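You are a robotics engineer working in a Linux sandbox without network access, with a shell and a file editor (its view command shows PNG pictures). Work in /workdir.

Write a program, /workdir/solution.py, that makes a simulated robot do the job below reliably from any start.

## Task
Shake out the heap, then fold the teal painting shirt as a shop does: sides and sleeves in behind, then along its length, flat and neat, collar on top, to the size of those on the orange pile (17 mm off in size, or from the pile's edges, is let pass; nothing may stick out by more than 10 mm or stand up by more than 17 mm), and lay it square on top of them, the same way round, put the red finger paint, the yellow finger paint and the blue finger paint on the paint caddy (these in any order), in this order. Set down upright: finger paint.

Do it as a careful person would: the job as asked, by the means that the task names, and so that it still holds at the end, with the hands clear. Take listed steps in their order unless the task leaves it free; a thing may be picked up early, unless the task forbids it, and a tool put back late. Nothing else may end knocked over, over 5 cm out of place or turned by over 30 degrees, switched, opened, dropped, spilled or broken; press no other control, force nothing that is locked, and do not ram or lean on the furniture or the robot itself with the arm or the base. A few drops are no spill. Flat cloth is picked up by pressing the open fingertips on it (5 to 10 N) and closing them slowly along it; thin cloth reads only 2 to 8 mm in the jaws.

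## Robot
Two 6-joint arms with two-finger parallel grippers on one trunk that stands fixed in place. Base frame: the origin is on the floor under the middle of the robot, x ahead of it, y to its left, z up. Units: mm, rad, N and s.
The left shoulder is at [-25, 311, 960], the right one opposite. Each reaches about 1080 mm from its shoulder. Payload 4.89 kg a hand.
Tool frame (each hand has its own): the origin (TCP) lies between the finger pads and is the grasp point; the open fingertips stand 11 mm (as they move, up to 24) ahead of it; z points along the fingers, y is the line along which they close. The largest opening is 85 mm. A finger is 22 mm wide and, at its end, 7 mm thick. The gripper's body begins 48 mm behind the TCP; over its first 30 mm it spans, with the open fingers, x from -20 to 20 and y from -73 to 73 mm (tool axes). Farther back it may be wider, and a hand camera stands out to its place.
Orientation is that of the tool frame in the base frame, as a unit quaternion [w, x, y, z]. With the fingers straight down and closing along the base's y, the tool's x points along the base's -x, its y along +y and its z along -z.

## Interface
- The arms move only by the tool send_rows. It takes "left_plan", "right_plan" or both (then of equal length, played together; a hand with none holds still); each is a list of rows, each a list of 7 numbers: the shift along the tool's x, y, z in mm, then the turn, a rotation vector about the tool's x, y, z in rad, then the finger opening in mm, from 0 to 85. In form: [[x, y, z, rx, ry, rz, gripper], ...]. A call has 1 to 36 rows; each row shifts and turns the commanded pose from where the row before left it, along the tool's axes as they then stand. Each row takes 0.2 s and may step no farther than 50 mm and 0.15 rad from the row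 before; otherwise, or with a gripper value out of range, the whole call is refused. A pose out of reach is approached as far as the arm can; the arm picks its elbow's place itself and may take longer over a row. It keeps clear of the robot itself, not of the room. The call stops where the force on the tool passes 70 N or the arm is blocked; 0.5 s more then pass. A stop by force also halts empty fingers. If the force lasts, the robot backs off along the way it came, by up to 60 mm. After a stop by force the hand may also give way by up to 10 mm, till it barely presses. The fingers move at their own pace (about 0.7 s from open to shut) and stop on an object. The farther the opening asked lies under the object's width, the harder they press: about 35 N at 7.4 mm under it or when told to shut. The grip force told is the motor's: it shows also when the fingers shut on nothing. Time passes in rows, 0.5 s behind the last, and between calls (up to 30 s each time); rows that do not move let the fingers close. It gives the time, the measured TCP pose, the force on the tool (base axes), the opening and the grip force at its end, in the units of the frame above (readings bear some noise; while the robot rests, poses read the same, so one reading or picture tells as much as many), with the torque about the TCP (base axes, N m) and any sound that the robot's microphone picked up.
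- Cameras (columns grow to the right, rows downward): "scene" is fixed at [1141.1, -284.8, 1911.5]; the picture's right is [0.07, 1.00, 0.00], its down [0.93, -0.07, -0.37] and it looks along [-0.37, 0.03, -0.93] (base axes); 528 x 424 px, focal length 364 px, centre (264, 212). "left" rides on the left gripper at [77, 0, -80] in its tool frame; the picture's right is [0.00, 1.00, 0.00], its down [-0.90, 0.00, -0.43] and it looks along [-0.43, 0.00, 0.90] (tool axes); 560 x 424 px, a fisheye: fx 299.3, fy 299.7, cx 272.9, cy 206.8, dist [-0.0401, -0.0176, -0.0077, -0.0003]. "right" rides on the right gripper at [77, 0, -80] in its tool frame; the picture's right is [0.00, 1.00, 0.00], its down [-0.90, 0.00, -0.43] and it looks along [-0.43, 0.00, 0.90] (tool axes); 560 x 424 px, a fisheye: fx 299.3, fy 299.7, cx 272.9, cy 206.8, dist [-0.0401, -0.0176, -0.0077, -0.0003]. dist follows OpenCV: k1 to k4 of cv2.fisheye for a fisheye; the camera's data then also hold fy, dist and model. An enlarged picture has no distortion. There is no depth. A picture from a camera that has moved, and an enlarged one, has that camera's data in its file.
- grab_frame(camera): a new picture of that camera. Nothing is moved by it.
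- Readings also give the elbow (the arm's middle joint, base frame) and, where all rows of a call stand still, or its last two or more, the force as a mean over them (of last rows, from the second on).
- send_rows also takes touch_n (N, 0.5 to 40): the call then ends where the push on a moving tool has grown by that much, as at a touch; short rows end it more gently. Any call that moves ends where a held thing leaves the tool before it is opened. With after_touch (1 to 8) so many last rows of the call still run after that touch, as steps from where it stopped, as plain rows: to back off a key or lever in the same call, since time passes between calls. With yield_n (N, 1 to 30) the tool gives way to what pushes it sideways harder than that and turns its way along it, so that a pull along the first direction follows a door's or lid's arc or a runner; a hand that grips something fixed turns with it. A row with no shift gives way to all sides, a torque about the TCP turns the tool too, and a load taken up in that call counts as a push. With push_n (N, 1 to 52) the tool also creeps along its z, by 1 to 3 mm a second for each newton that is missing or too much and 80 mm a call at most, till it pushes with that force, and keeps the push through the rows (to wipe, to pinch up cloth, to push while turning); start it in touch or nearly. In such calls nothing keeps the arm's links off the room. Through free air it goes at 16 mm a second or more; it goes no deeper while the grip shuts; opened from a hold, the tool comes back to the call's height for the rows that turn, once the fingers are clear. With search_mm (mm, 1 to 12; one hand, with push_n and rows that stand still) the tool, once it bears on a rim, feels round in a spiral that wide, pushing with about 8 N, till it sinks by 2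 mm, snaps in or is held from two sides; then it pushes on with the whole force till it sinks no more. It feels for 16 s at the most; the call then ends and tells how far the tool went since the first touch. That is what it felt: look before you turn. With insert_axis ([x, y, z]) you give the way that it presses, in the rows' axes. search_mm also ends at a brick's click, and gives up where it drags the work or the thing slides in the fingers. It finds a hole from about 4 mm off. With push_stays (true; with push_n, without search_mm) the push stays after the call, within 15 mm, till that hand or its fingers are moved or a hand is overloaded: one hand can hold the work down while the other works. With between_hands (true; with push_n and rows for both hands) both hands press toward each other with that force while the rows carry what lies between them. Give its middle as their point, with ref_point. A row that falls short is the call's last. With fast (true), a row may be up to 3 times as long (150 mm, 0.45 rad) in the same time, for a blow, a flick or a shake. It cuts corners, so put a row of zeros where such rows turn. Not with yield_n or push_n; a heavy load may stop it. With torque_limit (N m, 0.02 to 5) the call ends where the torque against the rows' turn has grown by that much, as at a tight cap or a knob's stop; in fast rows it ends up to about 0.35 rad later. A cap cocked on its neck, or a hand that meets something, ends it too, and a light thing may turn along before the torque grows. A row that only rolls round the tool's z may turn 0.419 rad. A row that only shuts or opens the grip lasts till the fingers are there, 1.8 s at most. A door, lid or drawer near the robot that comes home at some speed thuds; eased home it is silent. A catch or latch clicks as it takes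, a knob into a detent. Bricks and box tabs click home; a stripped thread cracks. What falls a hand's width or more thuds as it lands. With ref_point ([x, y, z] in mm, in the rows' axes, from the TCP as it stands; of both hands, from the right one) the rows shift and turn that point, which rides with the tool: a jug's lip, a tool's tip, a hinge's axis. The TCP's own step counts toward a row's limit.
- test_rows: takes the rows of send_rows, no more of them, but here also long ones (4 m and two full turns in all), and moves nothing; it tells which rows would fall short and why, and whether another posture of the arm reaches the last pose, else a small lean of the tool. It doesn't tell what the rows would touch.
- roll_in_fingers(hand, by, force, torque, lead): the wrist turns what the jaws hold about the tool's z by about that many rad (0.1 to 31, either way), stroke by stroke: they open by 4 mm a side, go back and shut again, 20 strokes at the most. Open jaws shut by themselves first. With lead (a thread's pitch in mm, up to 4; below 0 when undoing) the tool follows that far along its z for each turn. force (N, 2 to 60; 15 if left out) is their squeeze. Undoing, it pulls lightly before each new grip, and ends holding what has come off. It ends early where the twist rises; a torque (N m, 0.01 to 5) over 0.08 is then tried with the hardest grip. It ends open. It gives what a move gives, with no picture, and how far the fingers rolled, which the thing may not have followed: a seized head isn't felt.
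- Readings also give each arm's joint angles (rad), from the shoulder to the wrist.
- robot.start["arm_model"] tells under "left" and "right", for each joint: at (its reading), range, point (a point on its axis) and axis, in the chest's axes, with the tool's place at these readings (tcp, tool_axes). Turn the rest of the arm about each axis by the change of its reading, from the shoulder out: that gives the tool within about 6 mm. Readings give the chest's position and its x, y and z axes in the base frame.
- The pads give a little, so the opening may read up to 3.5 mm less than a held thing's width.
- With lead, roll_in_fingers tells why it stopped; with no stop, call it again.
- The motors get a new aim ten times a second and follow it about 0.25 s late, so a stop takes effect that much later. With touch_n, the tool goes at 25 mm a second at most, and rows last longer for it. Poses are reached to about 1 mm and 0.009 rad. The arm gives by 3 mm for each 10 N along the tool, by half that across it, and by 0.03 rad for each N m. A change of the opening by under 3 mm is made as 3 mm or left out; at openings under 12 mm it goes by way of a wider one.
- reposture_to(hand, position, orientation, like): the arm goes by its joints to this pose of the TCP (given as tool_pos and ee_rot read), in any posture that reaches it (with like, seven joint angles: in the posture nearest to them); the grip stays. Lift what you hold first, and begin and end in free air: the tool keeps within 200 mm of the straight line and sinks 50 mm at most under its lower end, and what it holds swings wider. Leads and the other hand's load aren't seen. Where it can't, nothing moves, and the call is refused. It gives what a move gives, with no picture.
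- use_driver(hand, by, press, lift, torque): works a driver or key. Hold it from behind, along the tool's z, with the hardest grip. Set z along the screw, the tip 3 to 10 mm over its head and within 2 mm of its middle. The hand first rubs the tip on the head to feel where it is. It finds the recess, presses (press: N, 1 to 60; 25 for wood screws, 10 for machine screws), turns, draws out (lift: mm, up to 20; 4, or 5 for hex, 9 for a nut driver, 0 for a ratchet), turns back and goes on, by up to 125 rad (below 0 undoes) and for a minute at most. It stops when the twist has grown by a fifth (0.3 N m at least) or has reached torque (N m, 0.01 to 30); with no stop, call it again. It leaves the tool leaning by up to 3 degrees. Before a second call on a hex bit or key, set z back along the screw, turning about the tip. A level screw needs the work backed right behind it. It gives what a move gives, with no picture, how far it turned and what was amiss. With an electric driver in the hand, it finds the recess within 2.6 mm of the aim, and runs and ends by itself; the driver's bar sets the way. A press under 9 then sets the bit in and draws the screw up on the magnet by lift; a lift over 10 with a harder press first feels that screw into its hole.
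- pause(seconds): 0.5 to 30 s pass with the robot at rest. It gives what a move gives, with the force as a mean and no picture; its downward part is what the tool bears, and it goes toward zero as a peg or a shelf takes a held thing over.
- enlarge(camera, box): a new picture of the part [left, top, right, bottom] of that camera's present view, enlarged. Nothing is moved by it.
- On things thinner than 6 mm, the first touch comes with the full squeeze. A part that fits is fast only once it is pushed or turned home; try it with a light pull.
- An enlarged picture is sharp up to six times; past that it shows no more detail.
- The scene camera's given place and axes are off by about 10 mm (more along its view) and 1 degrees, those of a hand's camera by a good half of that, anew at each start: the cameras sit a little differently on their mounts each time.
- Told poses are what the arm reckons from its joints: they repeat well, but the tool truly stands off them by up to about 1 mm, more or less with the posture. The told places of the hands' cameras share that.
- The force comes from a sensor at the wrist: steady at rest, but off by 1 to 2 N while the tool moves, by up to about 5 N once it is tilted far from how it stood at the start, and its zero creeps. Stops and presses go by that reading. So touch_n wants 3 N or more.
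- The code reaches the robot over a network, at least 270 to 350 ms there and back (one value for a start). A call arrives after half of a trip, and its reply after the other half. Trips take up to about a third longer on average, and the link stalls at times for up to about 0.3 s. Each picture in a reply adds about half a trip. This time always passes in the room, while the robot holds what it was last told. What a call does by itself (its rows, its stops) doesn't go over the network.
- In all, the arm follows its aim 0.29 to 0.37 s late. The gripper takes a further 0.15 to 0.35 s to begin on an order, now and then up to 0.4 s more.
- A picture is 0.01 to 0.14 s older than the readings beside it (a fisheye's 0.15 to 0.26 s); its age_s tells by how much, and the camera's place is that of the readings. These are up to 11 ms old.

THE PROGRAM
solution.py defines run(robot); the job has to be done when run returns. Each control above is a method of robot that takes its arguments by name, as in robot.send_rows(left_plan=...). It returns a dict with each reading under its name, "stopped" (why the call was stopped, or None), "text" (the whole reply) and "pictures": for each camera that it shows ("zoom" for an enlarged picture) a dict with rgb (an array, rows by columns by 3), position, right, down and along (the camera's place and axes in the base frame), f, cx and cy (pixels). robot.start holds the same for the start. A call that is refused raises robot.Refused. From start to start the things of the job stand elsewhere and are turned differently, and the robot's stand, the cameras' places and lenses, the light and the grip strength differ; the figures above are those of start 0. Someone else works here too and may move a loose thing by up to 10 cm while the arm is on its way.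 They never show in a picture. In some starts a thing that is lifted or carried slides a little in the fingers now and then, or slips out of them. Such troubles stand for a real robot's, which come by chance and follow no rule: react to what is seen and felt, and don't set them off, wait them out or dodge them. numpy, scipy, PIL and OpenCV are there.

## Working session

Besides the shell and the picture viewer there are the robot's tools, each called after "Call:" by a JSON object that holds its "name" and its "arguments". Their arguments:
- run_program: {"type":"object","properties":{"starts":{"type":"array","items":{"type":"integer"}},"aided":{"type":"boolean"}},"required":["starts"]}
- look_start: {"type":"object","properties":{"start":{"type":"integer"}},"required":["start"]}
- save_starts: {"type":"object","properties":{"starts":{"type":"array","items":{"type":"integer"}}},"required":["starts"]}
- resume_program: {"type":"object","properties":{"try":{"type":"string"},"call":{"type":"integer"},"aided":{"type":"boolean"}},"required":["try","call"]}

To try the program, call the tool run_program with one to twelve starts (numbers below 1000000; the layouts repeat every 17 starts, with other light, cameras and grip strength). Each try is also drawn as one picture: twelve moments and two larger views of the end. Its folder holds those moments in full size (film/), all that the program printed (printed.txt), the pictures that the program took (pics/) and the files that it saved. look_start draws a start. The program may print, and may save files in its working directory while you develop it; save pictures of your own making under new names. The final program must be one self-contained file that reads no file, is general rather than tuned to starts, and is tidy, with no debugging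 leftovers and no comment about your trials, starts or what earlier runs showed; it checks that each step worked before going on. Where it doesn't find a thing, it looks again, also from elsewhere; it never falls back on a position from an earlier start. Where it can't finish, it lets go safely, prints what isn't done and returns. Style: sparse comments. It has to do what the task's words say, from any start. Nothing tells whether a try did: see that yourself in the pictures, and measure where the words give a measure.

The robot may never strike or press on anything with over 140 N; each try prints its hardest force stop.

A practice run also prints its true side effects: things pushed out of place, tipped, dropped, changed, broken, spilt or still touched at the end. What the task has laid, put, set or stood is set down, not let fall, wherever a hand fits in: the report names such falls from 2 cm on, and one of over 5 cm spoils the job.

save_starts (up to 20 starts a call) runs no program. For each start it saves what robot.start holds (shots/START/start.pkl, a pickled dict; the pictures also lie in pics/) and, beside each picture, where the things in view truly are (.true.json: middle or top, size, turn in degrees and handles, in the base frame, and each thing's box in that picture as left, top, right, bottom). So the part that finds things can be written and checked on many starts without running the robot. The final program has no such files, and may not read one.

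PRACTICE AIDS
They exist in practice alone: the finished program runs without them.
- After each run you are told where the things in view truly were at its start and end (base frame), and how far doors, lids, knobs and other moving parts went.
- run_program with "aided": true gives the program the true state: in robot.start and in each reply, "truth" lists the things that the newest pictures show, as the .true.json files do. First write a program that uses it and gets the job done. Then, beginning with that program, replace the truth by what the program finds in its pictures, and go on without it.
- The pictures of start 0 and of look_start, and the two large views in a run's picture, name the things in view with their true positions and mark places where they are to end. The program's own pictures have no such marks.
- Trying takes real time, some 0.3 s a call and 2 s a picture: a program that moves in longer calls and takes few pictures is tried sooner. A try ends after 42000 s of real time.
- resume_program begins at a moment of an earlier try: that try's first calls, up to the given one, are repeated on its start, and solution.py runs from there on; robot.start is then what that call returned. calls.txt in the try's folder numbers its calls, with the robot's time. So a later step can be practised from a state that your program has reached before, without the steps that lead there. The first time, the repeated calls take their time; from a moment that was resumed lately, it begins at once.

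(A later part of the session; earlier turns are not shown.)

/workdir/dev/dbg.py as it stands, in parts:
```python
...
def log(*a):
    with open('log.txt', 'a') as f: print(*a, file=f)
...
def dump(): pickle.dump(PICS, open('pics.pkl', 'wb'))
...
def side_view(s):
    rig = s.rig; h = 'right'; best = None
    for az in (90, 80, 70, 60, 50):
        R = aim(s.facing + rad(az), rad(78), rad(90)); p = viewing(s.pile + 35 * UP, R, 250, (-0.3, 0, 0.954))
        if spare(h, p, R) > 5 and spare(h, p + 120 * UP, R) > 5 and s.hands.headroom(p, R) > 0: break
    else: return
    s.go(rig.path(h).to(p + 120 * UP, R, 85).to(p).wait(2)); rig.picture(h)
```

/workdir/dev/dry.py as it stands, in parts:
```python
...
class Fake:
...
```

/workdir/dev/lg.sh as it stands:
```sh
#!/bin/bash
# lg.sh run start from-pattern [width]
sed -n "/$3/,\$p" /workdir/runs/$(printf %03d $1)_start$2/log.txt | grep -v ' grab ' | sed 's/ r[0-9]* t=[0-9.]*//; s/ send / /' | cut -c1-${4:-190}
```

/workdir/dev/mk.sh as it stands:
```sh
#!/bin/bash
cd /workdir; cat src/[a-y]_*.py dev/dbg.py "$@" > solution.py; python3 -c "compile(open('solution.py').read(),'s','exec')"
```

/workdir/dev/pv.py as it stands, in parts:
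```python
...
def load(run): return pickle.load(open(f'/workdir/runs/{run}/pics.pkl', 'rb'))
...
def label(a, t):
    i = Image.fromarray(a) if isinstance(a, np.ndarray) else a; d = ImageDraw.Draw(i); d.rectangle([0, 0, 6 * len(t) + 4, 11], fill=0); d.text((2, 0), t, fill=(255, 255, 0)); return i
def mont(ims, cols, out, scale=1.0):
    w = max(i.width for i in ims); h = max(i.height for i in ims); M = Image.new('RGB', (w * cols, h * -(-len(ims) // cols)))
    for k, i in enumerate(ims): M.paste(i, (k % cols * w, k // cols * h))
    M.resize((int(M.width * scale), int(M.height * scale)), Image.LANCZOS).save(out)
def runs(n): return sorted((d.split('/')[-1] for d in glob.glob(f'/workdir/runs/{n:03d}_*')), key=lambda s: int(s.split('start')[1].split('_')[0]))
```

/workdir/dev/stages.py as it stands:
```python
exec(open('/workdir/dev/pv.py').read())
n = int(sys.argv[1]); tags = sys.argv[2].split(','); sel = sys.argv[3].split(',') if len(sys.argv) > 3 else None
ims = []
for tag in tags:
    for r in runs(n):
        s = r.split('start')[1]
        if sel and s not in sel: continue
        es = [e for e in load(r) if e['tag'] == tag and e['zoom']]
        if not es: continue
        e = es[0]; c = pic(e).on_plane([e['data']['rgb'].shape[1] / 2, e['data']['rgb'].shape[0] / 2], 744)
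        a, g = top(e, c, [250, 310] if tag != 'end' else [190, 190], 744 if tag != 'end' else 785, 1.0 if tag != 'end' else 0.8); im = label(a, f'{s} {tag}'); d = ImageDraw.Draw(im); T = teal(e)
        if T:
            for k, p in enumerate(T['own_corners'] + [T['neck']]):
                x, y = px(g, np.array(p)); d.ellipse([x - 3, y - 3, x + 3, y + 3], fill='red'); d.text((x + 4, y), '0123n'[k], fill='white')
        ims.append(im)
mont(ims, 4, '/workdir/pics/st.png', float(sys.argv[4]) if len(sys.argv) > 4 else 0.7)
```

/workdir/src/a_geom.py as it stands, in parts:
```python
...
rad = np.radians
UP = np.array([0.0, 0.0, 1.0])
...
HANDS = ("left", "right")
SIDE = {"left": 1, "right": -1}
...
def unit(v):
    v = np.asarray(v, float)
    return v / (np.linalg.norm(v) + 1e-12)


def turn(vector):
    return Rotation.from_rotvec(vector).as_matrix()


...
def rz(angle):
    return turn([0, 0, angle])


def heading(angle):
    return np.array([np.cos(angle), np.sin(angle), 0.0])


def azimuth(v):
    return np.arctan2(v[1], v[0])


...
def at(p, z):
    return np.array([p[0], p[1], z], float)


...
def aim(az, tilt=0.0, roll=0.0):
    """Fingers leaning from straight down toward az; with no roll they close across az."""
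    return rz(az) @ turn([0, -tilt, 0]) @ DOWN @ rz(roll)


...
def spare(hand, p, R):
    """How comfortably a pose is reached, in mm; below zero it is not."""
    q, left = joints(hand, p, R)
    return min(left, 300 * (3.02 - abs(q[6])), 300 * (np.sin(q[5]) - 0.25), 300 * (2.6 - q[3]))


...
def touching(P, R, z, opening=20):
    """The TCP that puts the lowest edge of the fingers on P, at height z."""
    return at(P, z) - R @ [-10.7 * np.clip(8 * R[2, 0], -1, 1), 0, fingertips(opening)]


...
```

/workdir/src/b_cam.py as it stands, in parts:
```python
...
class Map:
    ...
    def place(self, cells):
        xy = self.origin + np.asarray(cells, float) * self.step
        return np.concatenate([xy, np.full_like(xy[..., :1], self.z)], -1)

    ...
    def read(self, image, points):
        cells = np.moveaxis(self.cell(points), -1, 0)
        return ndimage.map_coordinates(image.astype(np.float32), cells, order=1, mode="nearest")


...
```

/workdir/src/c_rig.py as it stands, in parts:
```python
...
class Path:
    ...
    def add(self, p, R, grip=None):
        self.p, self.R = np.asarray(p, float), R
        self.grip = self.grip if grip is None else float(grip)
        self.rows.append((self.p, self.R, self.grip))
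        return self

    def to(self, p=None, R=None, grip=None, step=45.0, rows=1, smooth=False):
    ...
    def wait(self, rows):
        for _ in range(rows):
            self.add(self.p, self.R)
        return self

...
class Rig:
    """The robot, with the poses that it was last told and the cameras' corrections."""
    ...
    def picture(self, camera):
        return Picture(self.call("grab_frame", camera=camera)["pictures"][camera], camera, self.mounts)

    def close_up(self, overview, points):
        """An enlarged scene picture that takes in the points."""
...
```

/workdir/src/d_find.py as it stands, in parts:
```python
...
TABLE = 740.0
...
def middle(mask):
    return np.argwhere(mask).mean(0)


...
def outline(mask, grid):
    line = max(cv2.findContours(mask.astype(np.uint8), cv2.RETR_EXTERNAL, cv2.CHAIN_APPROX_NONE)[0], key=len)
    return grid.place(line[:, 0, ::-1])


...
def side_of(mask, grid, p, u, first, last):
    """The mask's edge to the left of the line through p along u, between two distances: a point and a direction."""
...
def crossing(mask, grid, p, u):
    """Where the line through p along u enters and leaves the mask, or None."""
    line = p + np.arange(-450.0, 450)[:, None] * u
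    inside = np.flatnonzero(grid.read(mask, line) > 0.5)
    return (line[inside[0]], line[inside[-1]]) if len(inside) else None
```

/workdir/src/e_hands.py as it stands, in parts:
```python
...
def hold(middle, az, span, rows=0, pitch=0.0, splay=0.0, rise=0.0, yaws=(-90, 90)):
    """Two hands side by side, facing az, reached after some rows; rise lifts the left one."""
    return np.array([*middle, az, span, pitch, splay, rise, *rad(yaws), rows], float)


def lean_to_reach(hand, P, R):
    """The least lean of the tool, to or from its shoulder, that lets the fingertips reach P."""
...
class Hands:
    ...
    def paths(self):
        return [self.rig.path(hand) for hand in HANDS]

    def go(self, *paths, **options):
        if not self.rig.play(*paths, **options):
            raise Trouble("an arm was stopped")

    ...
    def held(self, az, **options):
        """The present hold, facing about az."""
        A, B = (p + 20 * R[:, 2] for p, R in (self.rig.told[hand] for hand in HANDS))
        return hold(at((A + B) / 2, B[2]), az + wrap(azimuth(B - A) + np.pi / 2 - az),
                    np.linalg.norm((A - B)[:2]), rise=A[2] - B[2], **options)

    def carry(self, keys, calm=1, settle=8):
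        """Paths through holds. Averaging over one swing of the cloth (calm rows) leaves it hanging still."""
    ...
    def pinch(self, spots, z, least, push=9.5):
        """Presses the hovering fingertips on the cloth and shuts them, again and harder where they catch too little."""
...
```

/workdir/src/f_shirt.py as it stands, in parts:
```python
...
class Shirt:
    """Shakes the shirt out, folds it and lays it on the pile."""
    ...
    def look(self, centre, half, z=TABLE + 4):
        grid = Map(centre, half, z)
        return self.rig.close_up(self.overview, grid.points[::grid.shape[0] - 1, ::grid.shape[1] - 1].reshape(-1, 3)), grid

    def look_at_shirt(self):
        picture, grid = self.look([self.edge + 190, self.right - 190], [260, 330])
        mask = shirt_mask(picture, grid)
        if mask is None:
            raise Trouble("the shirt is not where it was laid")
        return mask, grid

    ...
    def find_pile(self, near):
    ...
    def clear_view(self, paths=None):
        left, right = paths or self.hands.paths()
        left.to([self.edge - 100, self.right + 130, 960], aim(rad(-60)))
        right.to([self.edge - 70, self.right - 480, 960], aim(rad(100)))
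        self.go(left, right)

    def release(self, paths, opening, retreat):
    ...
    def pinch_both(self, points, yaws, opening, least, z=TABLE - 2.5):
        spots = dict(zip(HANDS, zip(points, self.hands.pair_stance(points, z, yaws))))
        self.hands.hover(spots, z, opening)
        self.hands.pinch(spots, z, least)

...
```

View /workdir/pics/st2.png

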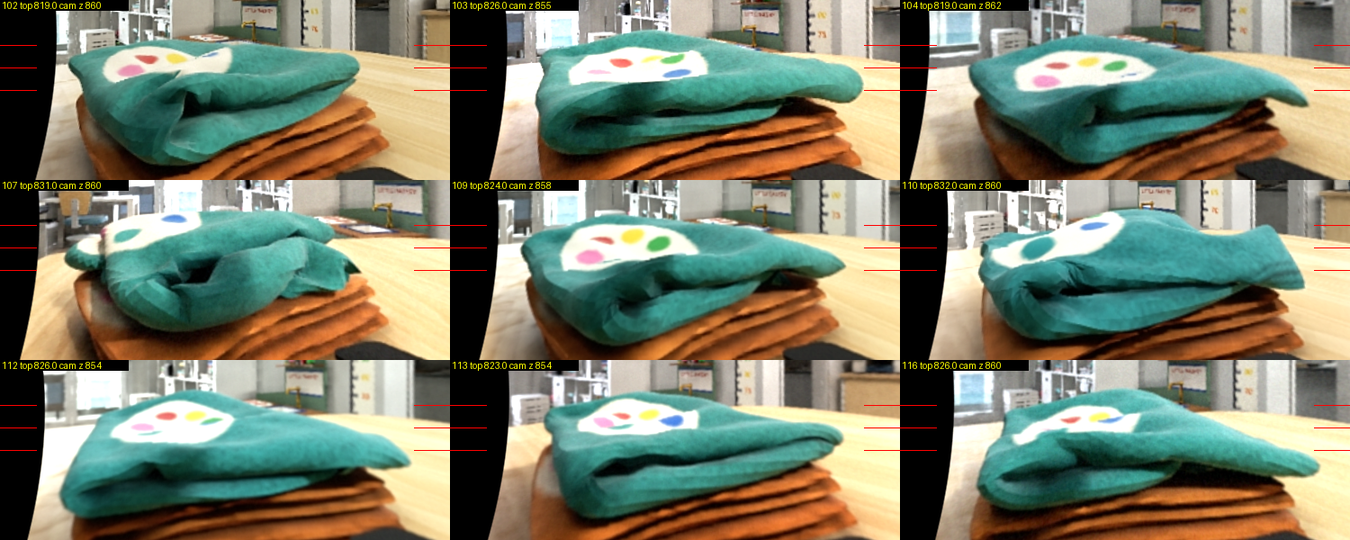

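View /workdir/pics/st.png

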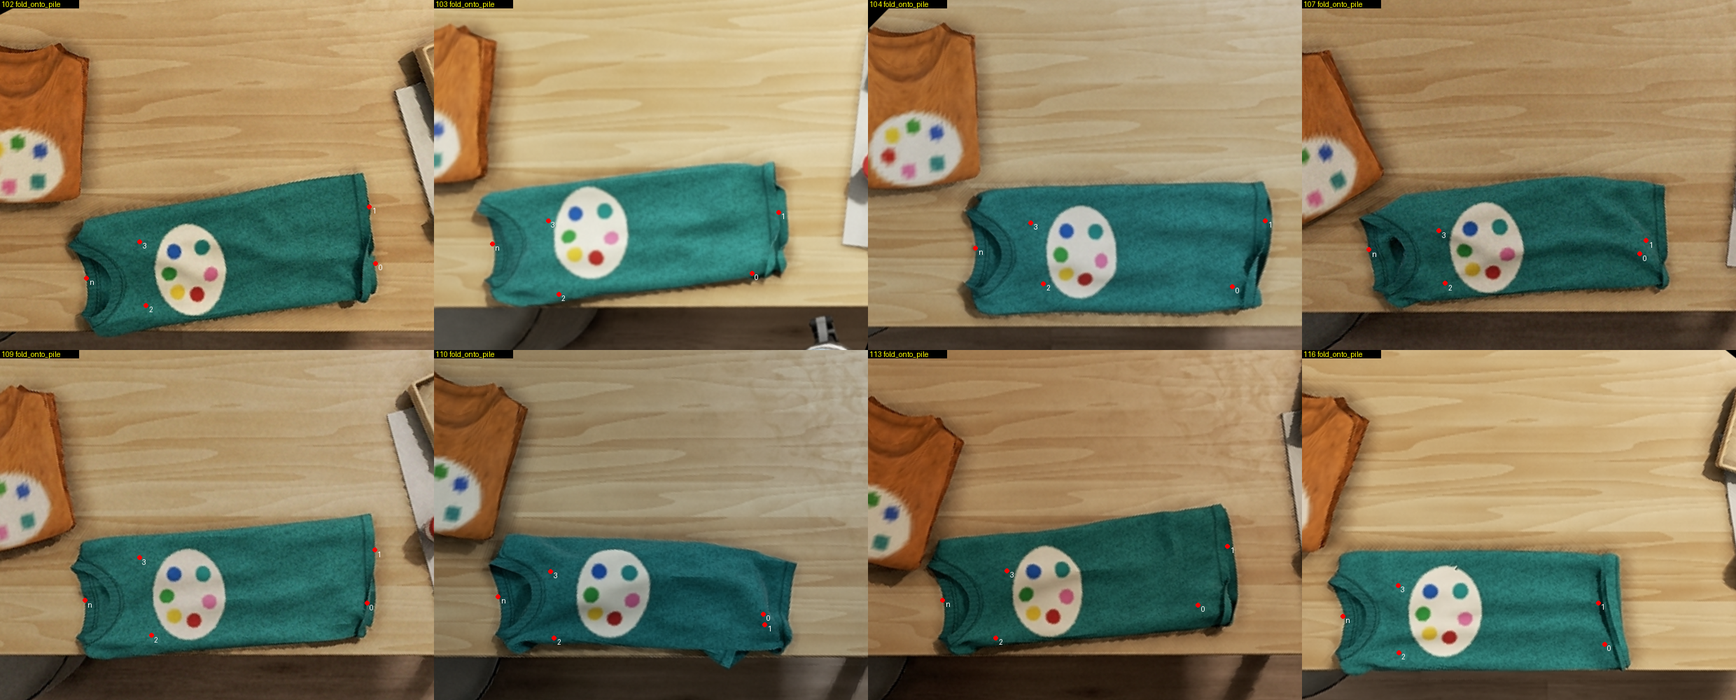

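```bash
cd /workdir
for s in 102 103 104 109 112 113 116; do echo -n "$s "; sed -n '/== fold_onto/,$p' runs/020_start$s/log.txt | grep spots; done; dev/lg.sh 20 104 "== fold_onto" | head -20; sed -n 56,66p runs/020_start104/calls.txt | cut -c1-120; grep "^edge" runs/020_start104/log.txt; python3 dev/stages.py 020 turn_over,fold_sides 105,108,110,107 0.7
```

```text
102   spots ('left', [638, -355, 744], 'az', 9, 'tilt', 40) ('right', [766, -334, 744], 'az', -196, 'tilt', 0)
103   spots ('left', [692, -120, 744], 'az', 7, 'tilt', 25) ('right', [802, -106, 744], 'az', -178, 'tilt', 15)
104   spots ('left', [648, -138, 744], 'az', 1, 'tilt', 20) ('right', [758, -137, 744], 'az', -179, 'tilt', 15)
109   spots ('left', [680, -137, 744], 'az', 5, 'tilt', 20) ('right', [792, -128, 744], 'az', -180, 'tilt', 15)
112   spots ('left', [675, -195, 744], 'az', 5, 'tilt', 20) ('right', [803, -185, 744], 'az', -185, 'tilt', 15)
113   spots ('left', [644, -361, 744], 'az', 6, 'tilt', 35) ('right', [748, -349, 744], 'az', -199, 'tilt', 10)
116   spots ('left', [626, -227, 744], 'az', 0, 'tilt', 25) ('right', [725, -227, 744], 'az', -190, 'tilt', 15)
== fold_onto_pile
  spots ('left', [648, -138, 744], 'az', 1, 'tilt', 20) ('right', [758, -137, 744], 'az', -179, 'tilt', 15)
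63 |l[649,-140,808]F[0,1,1]o50.5|r[756,-138,806]F[0,0,0]o50.5
64 |l[650,-140,767]F[0,0,5]o50.8|r[756,-138,766]F[0,-1,8]o51.3
65 |l[650,-140,767]F[-1,2,8]o51.3|r[756,-138,766]F[-1,0,8]o50.8
66 |l[650,-140,769]F[2,1,8]o29.9|r[757,-138,769]F[0,0,8]o29.6 T[649,-280,742][741,-324,742][653,-24,747][740,-7,745][702,72,742] 0.48 773
67 |l[650,-140,770]F[1,0,9]o7.5|r[757,-138,770]F[1,0,10]o7.2 T[646,-273,742][739,-314,742][653,-34,745][740,-16,745][699,62,743] 0.44 776
68 |l[980,230,1023]F[1,0,1]o6.4|r[990,127,1017]F[2,-1,2]o6.1 T[1011,257,847][1024,141,824][1003,183,862][1028,168,857][1043,178,814] 0.12 1023
70 |l[789,212,809]F[1,2,1]o6.1|r[801,111,808]F[1,-1,3]o6.1 T[955,258,797][982,131,789][962,183,798][975,171,797][1015,187,784] 0.3 819
71 |l[490,206,961]F[1,0,0]o20.3|r[521,-402,959]F[0,0,0]o20.0 T[957,258,795][983,131,789][964,183,798][976,171,796][1016,187,783] 0.31 819
73 |r[872,22,842]F[3,-1,3]o85.3
56 139.4 s enlarge
57 141.8 s send_rows
58 142.1 s enlarge
59 144.4 s send_rows
60 144.7 s enlarge
61 152.9 s send_rows
62 153.2 s enlarge
63 157.5 s send_rows
64 159.9 s send_rows
65 161.3 s send_rows
66 164.2 s send_rows
edge 591.0 right 78 pile [908, 173, 774] 5.2
```

View /workdir/pics/st.png

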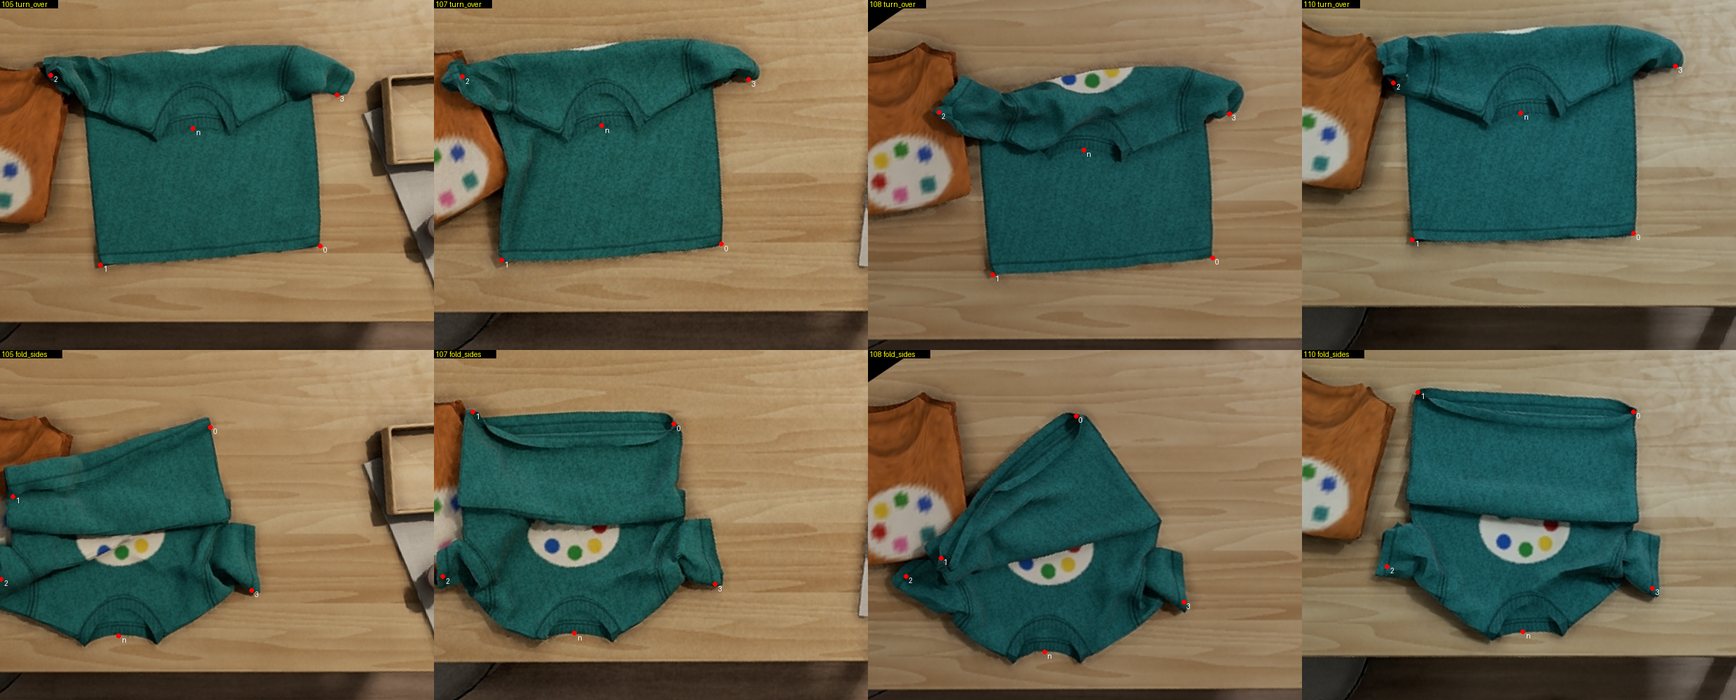

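```bash
cd /workdir && cat > dev/rs.py <<'EOF'
"""rs.py run: prints a restore() for resuming that run."""
exec(open('/workdir/dev/pv.py').read()); import re
r = sys.argv[1]; E = load(r); m = re.search(r'edge ([\d.]+) right \S+ pile (\[.*?\])', open(f'/workdir/runs/{r}/log.txt').read())
print(f'''def restore(robot):
    rig = Rig(robot); rig.mounts.update({{k: np.array(v) for k, v in { {k: v.round(5).tolist() for k, v in E[-1]["mounts"].items()} }.items()}})
    s = Shirt(rig); s.edge = s.hands.edge = {m[1]}; s.find_pile({m[2]}); return s
''')
EOF
python3 dev/rs.py 020_start104 > /tmp/r104.py
cat > dev/e13.py <<'EOF'
def pinch_strip(s, inset, opening):
    mask, grid = s.look_at_shirt(); centre = grid.place(middle(mask))
    sides = [side_of(mask, grid, centre, heading(sign * np.pi / 2), -150, 150) for sign in (1, -1)]
    u = unit(sides[0][1] - sides[1][1]); v = np.cross(u, UP)
    centre += (((outline(mask, grid) - centre) @ u).max() - 231) * u
    a, b = crossing(mask, grid, centre, v)
    s.pinch_both([a + (inset + 3) * v, b - inset * v], azimuth(u) + rad([-90, 90]), opening, 4.8, TABLE)
def shots(s, tag, c, half=170, hands=True):
    TAG[0] = tag; s.rig.close_up(s.overview, np.array([c + half * np.array([x, y, z]) for x in (-.5, .5) for y in (-1, 1) for z in (-.7, .7)]))
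    if hands: [s.rig.picture(h) for h in HANDS]
def run(robot):
    s = restore(robot); rig = s.rig
    try:
        pinch_strip(s, 22, 54)
        start = s.hands.held(np.pi / 2); span = start[4] + 2; start[6] = 0.3
        keys = [start, hold(start[:3] + [0, 0, 120], start[3], span, 4, splay=0.3)]
        s.go(*(p.wait(2) for p in s.carry(keys))); shots(s, 'tent', start[:3] + 60 * UP, 240)
        c = np.array([520, -120, 1010.])
        keys = [keys[-1], hold(start[:3] + [0, 0, 260], start[3], span, 5, splay=0.3), hold(c, 0, span, 12, splay=0.3)]
        s.go(*(p.wait(3) for p in s.carry(keys, 4))); shots(s, 'splay .3', c - 110 * UP)
        k = keys[-1]
        for splay in (0.1, 0.6, 0.9):
            n = hold(c, 0, span, 4, splay=splay); s.go(*(p.wait(3) for p in s.carry([k, n]))); k = n; shots(s, f'splay {splay}', c - 110 * UP)
        u = heading(s.facing)
        def over(x, height, rows, pitch, splay=0.75): return hold(s.pile + x * u + (8 + height) * UP, s.facing, span, rows, pitch, splay)
        keys = [k, over(100, 250, 14, 0.3), over(118, 228, 2, 0.3)]
        s.go(*(p.wait(2) for p in s.carry(keys, 4)))
        keys = [keys[-1], over(110, 205, 1, 0.3), over(30, 140, 4, 0.5)]
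        s.go(*s.carry(keys)); shots(s, 'mid', s.pile + 50 * UP, hands=False)
        keys = [keys[-1], over(-10, 110, 2, 0.6), over(-72, 40, 4, 0.9), over(-95, 14, 3, 1.0, 0.5)]
        s.go(*s.carry(keys)); s.release(s.hands.paths(), 20, -34 * u + 18 * UP)
        TAG[0] = 'end'; s.look(s.pile, 200); side_view(s)
    except Trouble as e: log('TROUBLE', e); TAG[0] = 'trouble'; rig.picture('scene')
    finally: dump()
EOF
dev/mk.sh /tmp/r104.py dev/e13.py
cat > dev/dryr.py <<'EOF'
"""dryr.py layout: dry run of a resumed experiment."""
import sys; L = int(sys.argv[1]); sys.argv = ['', '99']
exec(open('/workdir/dev/dry.py').read().split("for s in (range")[0])
open('log.txt', 'w').close(); g = {}; exec(src, g); F = Fake(L); g['F'] = F; g['LAYOUT'] = L; exec(open('/workdir/dev/hook.py').read(), g)
_r = g['restore']
def restore(robot):
    s = _r(robot); s.clear_view(); s.lefty = s.right - 30; open('log.txt', 'w').close(); return s
g['restore'] = restore; g['run'](F)
print('t', round(F.t), ''.join('\n' + l[:170].rstrip() for l in open('log.txt') if any(w in l for w in ('SPARE', 'SHORT', 'TROUBLE', 'spots'))))
EOF
python3 dev/dryr.py 2
```

```text
t 53 
  spots ('left', [639, -157, 744], 'az', 0, 'tilt', 20) ('right', [764, -157, 744], 'az', -185, 'tilt', 15)
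   SPARE splay 0.9 right 18 / 21 -18 [998, 105, 1017] [ 0.22  1.51  0.    0.    2.59  0.78 -1.33] -18
   SPARE splay 0.9 right 0 / 5 -9 [991, 104, 994] [ 0.22  1.53  0.    0.    2.6   0.78 -1.34] -9
```

```bash
cd /workdir && sed -i 's/over(100, 250, 14, 0.3), over(118, 228, 2, 0.3)/over(90, 250, 14, 0.7), over(108, 228, 2, 0.7)/; s/over(110, 205, 1, 0.3), over(30, 140, 4, 0.5)/over(102, 205, 1, 0.7), over(30, 140, 4, 0.7)/; s/over(-10, 110, 2, 0.6)/over(-10, 110, 2, 0.75)/; s/splay=0.75/splay=0.65/' dev/e13.py && dev/mk.sh /tmp/r104.py dev/e13.py && python3 dev/dryr.py 2
```

```text
t 53 
  spots ('left', [639, -157, 744], 'az', 0, 'tilt', 20) ('right', [764, -157, 744], 'az', -185, 'tilt', 15)
```

Call:
{"name": "resume_program", "arguments": {"try": "020_start104", "call": 61, "aided": true}}

```text
start 104: the program ran to its end; ended at 196 s after 31 calls; force stops 0; side effects: paint shirt is still touched; picture: runs/021_start104/film.png
truly, at the start (base frame, mm): teal painting shirt middle [747.0, 443.0, 772.0], its own corners (two of the hem, then the upper outer ends) [[660.0, 436.0, 742.0], [739.0, 448.0, 741.0], [785.0, 340.0, 741.0], [697.0, 522.0, 741.0]], the middle of its top edge [833.0, 407.0, 742.0], 21% lying open; finger paint middle [770.0, -502.0, 772.0], turned -99.0 degrees; paint caddy middle [947.0, -587.0, 761.0], turned -26.0 degrees; finger paint middle [768.0, -584.0, 772.0], turned 72.0 degrees; finger paint middle [692.0, -531.0, 772.0], turned -99.0 degrees; paint board middle [803.0, -550.0, 743.0], turned -99.0 degrees
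truly, at the end (base frame, mm): teal painting shirt middle [1020.0, 174.0, 911.0], its own corners (two of the hem, then the upper outer ends) [[1025.0, 226.0, 816.0], [1031.0, 132.0, 825.0], [983.0, 159.0, 860.0], [999.0, 155.0, 851.0]], the middle of its top edge [1014.0, 153.0, 804.0], 11% lying open; finger paint middle [770.0, -502.0, 772.0], turned -99.0 degrees; paint caddy middle [947.0, -587.0, 761.0], turned -26.0 degrees; finger paint middle [768.0, -584.0, 772.0], turned 72.0 degrees; finger paint middle [692.0, -531.0, 772.0], turned -99.0 degrees; folded painting shirt middle [907.0, 173.0, 771.0], turned -84.0 degrees; folded painting shirt middle [921.0, 169.0, 750.0], turned -87.0 degrees
```

```bash
cd /workdir; cut -c1-230 runs/021_start104/log.txt | tail -12; cat > dev/all.py <<'EOF'
"""all.py run [cams] [scale]: the pictures of a run as taken."""
exec(open('/workdir/dev/pv.py').read())
r = runs(int(sys.argv[1]))[0] if sys.argv[1].isdigit() else sys.argv[1]; cams = sys.argv[2].split(','); ims = []
for cam in cams:
    for e in load(r):
        if e['tag'] and e['cam'] == cam and (len(sys.argv) < 6 or e['tag'] in sys.argv[5].split(',')):
            i = Image.fromarray(np.clip(e['data']['rgb'] * 1.2, 0, 255).astype(np.uint8)); i = i.rotate(180) if cam == 'scene' else i; i.thumbnail((560, 424)); ims.append(label(i, f"{e['n']} {e['tag']} {cam}"))
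mont(ims, int(sys.argv[4]) if len(sys.argv) > 4 else 5, '/workdir/pics/st.png', float(sys.argv[3]) if len(sys.argv) > 3 else 0.7)
EOF
python3 dev/all.py 21 scene,left,right 0.7 5 "tent,splay .3,splay 0.1,splay 0.6,splay 0.9"
```

```text
18 enla r4 t=None  T[522,-24,844][516,-203,826][508,-116,853][525,-138,856][549,-118,804] 0.13 1029
21 send r33 t=184.1 |l[521,-50,1024]F[-1,0,-1]o6.1|r[520,-189,1026]F[2,1,1]o6.7 T[531,-78,839][535,-151,830][478,-120,866][507,-137,872][537,-123,814] 0.1 1032
22 enla r4 t=None  T[531,-78,839][536,-151,830][478,-120,866][507,-138,872][537,-123,813] 0.1 1032
23 grab r6 t=None  T[531,-78,839][536,-151,830][478,-120,866][507,-137,872][537,-123,813] 0.1 1032
25 send r31 t=187.7 |l[520,-46,1020]F[-2,-2,-1]o6.1|r[521,-194,1021]F[2,2,2]o6.7 T[528,-91,842][534,-153,833][476,-124,871][507,-137,876][535,-118,817] 0.11 1033
   SPARE splay 0.9 right 18 / 21 -11 [1008, 111, 1017] [ 0.27  1.52  0.    0.    2.69  1.01 -1.37] -11
29 send r60 t=193.9 |l[992,253,1029]F[-1,-1,0]o5.5|r[997,107,1026]F[2,0,2]o6.7 T[1021,230,844][1022,136,838][981,171,876][996,163,875][1021,174,821] 0.11 1034
   SPARE splay 0.9 right 0 / 5 -4 [1002, 110, 994] [ 0.27  1.55  0.    0.    2.72  1.01 -1.37] -4
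30 send r14 t=195.1 |l[994,252,999]F[0,0,0]o5.5|r[998,108,1014]F[2,0,2]o6.7 T[1028,226,816][1028,135,825][982,161,861][999,155,853][1012,156,804] 0.11 1017
   SHORT splay 0.9 [[921, 245, 934], [934, 105, 934]]
TROUBLE an arm was stopped
31 grab r4 t=None  T[1025,226,816][1031,133,825][983,159,860][999,155,851][1014,153,804] 0.11 1017
```

View /workdir/pics/st.png

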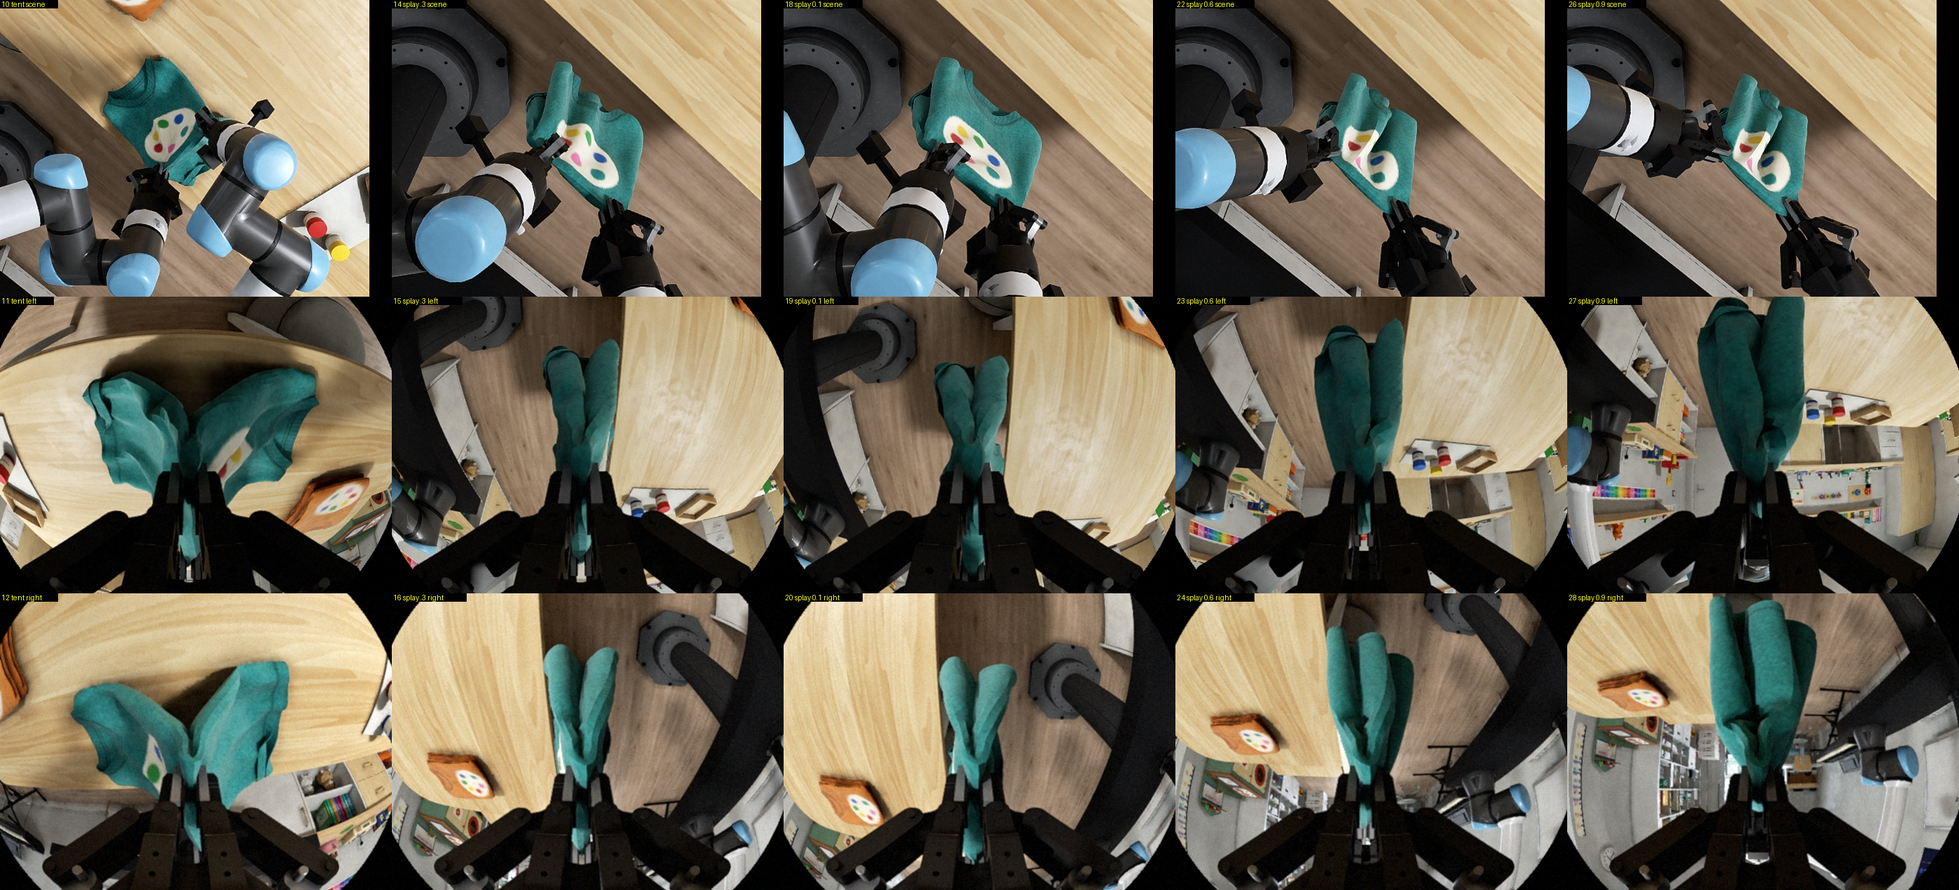

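```bash
cd /workdir && cut -c1-230 runs/021_start104/log.txt | head -14; python3 dev/all.py 21 scene,left 1.0 3 "tent,splay .3,splay 0.1"
```

```text
1 grab r1 t=None  T[649,-287,742][743,-334,742][653,-17,748][740,1,745][704,80,744] 0.5 771
  spots ('left', [638, -139, 744], 'az', 1, 'tilt', 15) ('right', [772, -137, 744], 'az', -184, 'tilt', 15)
4 send r3 t=158.3 |l[642,-138,804]F[0,1,1]o53.6|r[770,-137,806]F[0,0,0]o54.5
5 send r16 t=160.6 |l[643,-138,765]F[-1,1,11]o54.5|r[769,-137,766]F[0,0,6]o54.8
6 send r13 t=162.0 |l[643,-138,765]F[0,1,10]o54.5|r[770,-137,766]F[-1,0,8]o54.8
7 send r33 t=164.8 |l[644,-138,769]F[2,0,10]o29.9|r[771,-137,769]F[0,0,8]o29.9 T[648,-282,742][743,-322,742][653,-26,747][740,-9,745][702,70,742] 0.48 774
8 send r43 t=167.6 |l[643,-138,770]F[1,0,11]o6.1|r[771,-137,770]F[0,1,10]o8.1 T[643,-271,742][740,-312,742][652,-36,746][740,-19,745][700,59,742] 0.44 778
9 send r31 t=169.8 |l[642,-138,882]F[2,0,1]o6.1|r[771,-137,885]F[0,0,-1]o6.7 T[644,-215,742][745,-248,741][659,-96,749][745,-77,752][709,8,743] 0.32 883
13 send r75 t=176.7 |l[521,-56,1028]F[0,1,0]o6.1|r[520,-184,1028]F[2,0,0]o6.7 T[530,-48,842][514,-179,824][507,-98,861][526,-152,868][554,-117,803] 0.11 1028
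14 enla r4 t=None  T[531,-48,842][515,-179,824][508,-98,861][527,-152,868][555,-117,804] 0.11 1028
15 grab r6 t=None  T[530,-48,842][515,-179,824][508,-98,861][527,-152,868][554,-117,803] 0.11 1028
16 grab r6 t=None  T[531,-48,842][515,-179,824][508,-98,861][527,-152,868][555,-117,804] 0.11 1028
17 send r32 t=180.4 |l[521,-59,1028]F[0,0,0]o6.1|r[521,-180,1030]F[1,0,0]o6.7 T[522,-24,844][515,-203,826][508,-116,853][526,-138,856][549,-118,804] 0.13 1029
18 enla r4 t=None  T[522,-24,844][516,-203,826][508,-116,853][525,-138,856][549,-118,804] 0.13 1029
```

View /workdir/pics/st.png

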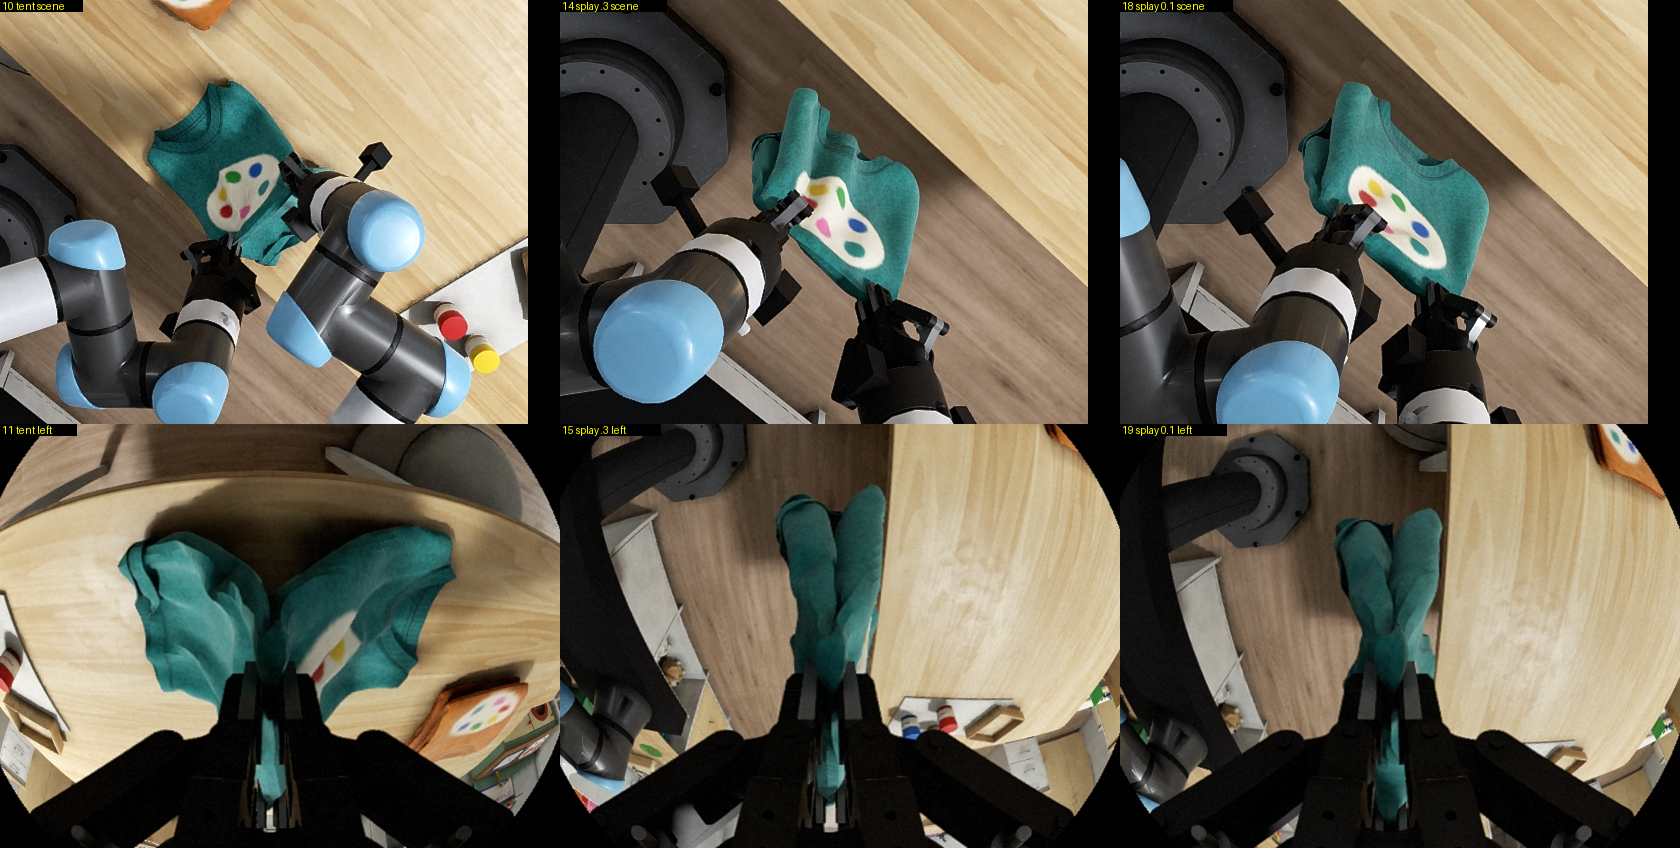

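```bash
cd /workdir
cat > dev/e14.py <<'EOF'
def pinch_strip(s, inset, opening):
    mask, grid = s.look_at_shirt(); centre = grid.place(middle(mask))
    sides = [side_of(mask, grid, centre, heading(sign * np.pi / 2), -150, 150) for sign in (1, -1)]
    u = unit(sides[0][1] - sides[1][1]); v = np.cross(u, UP)
    centre += (((outline(mask, grid) - centre) @ u).max() - 231) * u
    a, b = crossing(mask, grid, centre, v)
    s.pinch_both([a + (inset + 3) * v, b - inset * v], azimuth(u) + rad([-90, 90]), opening, 4.8, TABLE)
    return u
def shots(s, tag, c, half=170, hands=False):
    TAG[0] = tag; s.rig.close_up(s.overview, np.array([c + half * np.array([x, y, z]) for x in (-.5, .5) for y in (-1, 1) for z in (-.7, .7)]))
    if hands: [s.rig.picture(h) for h in HANDS]
class Bar:
    def __init__(b, hands, az):
        b.hands = hands; T = rz(az); held = {h: (p + 20 * R[:, 2], R) for h, (p, R) in hands.rig.told.items()}
        b.middle = np.mean([P for P, _ in held.values()], 0); b.local = {h: (T.T @ (P - b.middle), T.T @ R) for h, (P, R) in held.items()}
        b.start = np.array([*b.middle, az, 0, 0, 0, 0])
    def pose(b, key, hand):
        az, pitch, splay, wider = key[3:7]; T = rz(az) @ turn([0, -pitch, 0]); P, R = b.local[hand]
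        R = T @ turn([-splay * SIDE[hand], 0, 0]) @ R
        return key[:3] + rz(az) @ (P + [0, SIDE[hand] * wider / 2, 0]) - 20 * R[:, 2], R
    def carry(b, keys, calm=1):
        rows = [a + (c - a) * u for a, c in zip(keys, keys[1:]) for u in np.arange(1, c[-1] + 1) / c[-1]]
        rows = np.array([keys[0]] * (calm - 1) + rows + [keys[-1]] * (calm - 1)); paths = b.hands.paths()
        for path in paths:
            for i in range(len(rows) - calm + 1): path.add(*b.pose(rows[i:i + calm].mean(0), path.hand))
        return paths
INSET, OPENING, SPLAY, WIDER = 34, 54, 0.04, 3
def run(robot):
    s = restore(robot); rig = s.rig
    try:
        az = azimuth(pinch_strip(s, INSET, OPENING)); bar = Bar(s.hands, az); m = bar.middle; u = heading(s.facing)
        def key(p, az, rows, pitch=0.0): return np.array([*p, az, pitch, SPLAY, WIDER, rows])
        def over(x, height, rows, pitch): return key(s.pile + x * u + (8 + height) * UP, s.facing, rows, pitch)
        pitch, ahead = next((p, x) for x in range(118, 0, -4) for p in (0.3, 0.5, 0.7) if min(spare(h, *bar.pose(over(x, 228, 0, p), h)) for h in HANDS) > 2)
        log('pitch', pitch, ahead)
        keys = [bar.start, key(m + [0, 10, 60], az, 2), key(m + [0, 40, 220], az, 5), key(m + [40, 150, 300], 0.4, 9, 0.15), over(ahead - 15, 250, 9, pitch), over(ahead, 228, 2, pitch)]
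        s.go(*(p.wait(2) for p in bar.carry(keys, 4))); shots(s, 'hang', s.pile + 118 * u + 130 * UP)
        end = -112 + 0.84 * (OPENING / 2 - 7)
        keys = [keys[-1], over(ahead - 8, 205, 1, pitch), over(-10, 110, 6, 0.7), over(end + 23, 40, 4, 0.9), over(end, 14, 3, 1.0)]
        s.go(*bar.carry(keys)); s.release(s.hands.paths(), 20, -34 * u + 18 * UP)
        TAG[0] = 'end'; s.look(s.pile, 200)
        for x, y in ((0, 0), (-75, 0)):
            P = s.pile + x * u; R = lean_to_reach('left', at(P, 800), aim(s.facing + rad(-30)))
            s.go(rig.path('left').to(touching(P, R, 850, 60), R, 60).to(touching(P, R, 792, 60), step=20).wait(3))
            s.go(rig.path('left').to(touching(P, R, 860, 60), rows=3).wait(3)); rig.picture('scene')
        s.clear_view(); TAG[0] = 'pressed'; s.look(s.pile, 200)
    except Trouble as e: log('TROUBLE', e); TAG[0] = 'trouble'; rig.picture('scene')
    finally: dump()
EOF
dev/mk.sh /tmp/r104.py dev/e14.py && python3 dev/dryr.py 2
```

```text
t 46 
  spots ('left', [651, -157, 744], 'az', 0, 'tilt', 25) ('right', [752, -157, 744], 'az', -185, 'tilt', 15)
```

Call:
{"name": "resume_program", "arguments": {"try": "020_start104", "call": 61, "aided": true}}

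```text
start 104: the program ran to its end; ended at 205 s after 21 calls; force stops 0; side effects: none; picture: runs/022_start104/film.png
truly, at the start (base frame, mm): teal painting shirt middle [747.0, 443.0, 772.0], its own corners (two of the hem, then the upper outer ends) [[660.0, 436.0, 742.0], [739.0, 448.0, 741.0], [785.0, 340.0, 741.0], [697.0, 522.0, 741.0]], the middle of its top edge [833.0, 407.0, 742.0], 21% lying open; finger paint middle [770.0, -502.0, 772.0], turned -99.0 degrees; paint caddy middle [947.0, -587.0, 761.0], turned -26.0 degrees; finger paint middle [768.0, -584.0, 772.0], turned 72.0 degrees; finger paint middle [692.0, -531.0, 772.0], turned -99.0 degrees; paint board middle [803.0, -550.0, 743.0], turned -99.0 degrees
truly, at the end (base frame, mm): teal painting shirt middle [901.0, 174.0, 797.0], its own corners (two of the hem, then the upper outer ends) [[954.0, 245.0, 793.0], [965.0, 127.0, 786.0], [939.0, 204.0, 793.0], [958.0, 152.0, 797.0]], the middle of its top edge [995.0, 190.0, 787.0], 28% lying open; finger paint middle [770.0, -502.0, 772.0], turned -99.0 degrees; paint caddy middle [947.0, -587.0, 761.0], turned -26.0 degrees; finger paint middle [768.0, -584.0, 772.0], turned 72.0 degrees; finger paint middle [692.0, -531.0, 772.0], turned -99.0 degrees; paint board middle [803.0, -550.0, 743.0], turned -99.0 degrees
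```

```bash
cd /workdir; cut -c1-200 runs/022_start104/log.txt | tail -n +6; python3 dev/pk2.py 22;  python3 dev/all.py 22 scene 1.0 3 "hang,end,pressed"
```

```text
7 send r37 t=166.4 |l[652,-138,770]F[1,0,9]o29.3|r[759,-137,769]F[0,1,8]o29.9 T[650,-279,742][742,-322,742][653,-27,747][741,-9,745][702,70,743] 0.47 772
8 send r76 t=172.4 |l[652,-139,770]F[2,-1,10]o6.7|r[759,-138,770]F[1,-1,10]o8.4 T[647,-269,742][740,-314,742][654,-35,745][741,-18,745][702,60,742] 0.45 775
pitch 0.7 50
9 send r82 t=179.8 |l[942,233,1024]F[0,0,0]o6.1|r[951,123,1024]F[2,0,2]o6.4 T[974,240,845][977,132,822][956,202,869][984,147,873][996,183,807] 0.11 1028
10 enla r3 t=None  T[973,240,845][978,132,822][956,202,869][984,147,873][996,183,807] 0.11 1028
11 send r50 t=184.0 |l[793,220,806]F[1,2,0]o4.9|r[804,110,806]F[3,-1,2]o6.7 T[950,247,793][964,127,789][936,202,799][955,152,798][994,190,788] 0.27 827
12 send r33 t=189.6 |l[492,207,959]F[0,0,1]o20.0|r[522,-402,961]F[1,0,0]o19.7 T[953,246,793][966,127,788][938,202,799][957,152,798][995,190,787] 0.28 827
14 send r21 t=194.2 |l[908,174,812]F[-1,0,5]o60.3 T[955,242,793][965,127,787][938,205,786][956,152,796][995,190,787] 0.28 829
15 send r17 t=196.4 |l[908,174,878]F[0,0,0]o60.0 T[955,245,793][965,127,786][939,204,793][958,152,797][995,190,787] 0.28 828
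17 send r14 t=199.4 |l[834,167,810]F[0,0,2]o60.0 T[954,245,793][965,127,787][938,204,793][957,152,797][994,190,787] 0.28 827
18 send r13 t=201.6 |l[834,167,878]F[0,0,0]o60.0 T[954,245,793][965,127,786][939,204,793][958,152,797][995,190,787] 0.28 827
20 send r2 t=204.6 |l[491,207,959]F[0,0,0]o60.0|r[522,-402,961]F[0,0,0]o19.7
104 x -112..115 y -102..105 size 226x207 L [94, 94, 101, 105] R [-87, -95, -101, -102] top 827.0 h0 h1 n (52, 68, 793) (53, -52, 788) (88, 8, 787)
```

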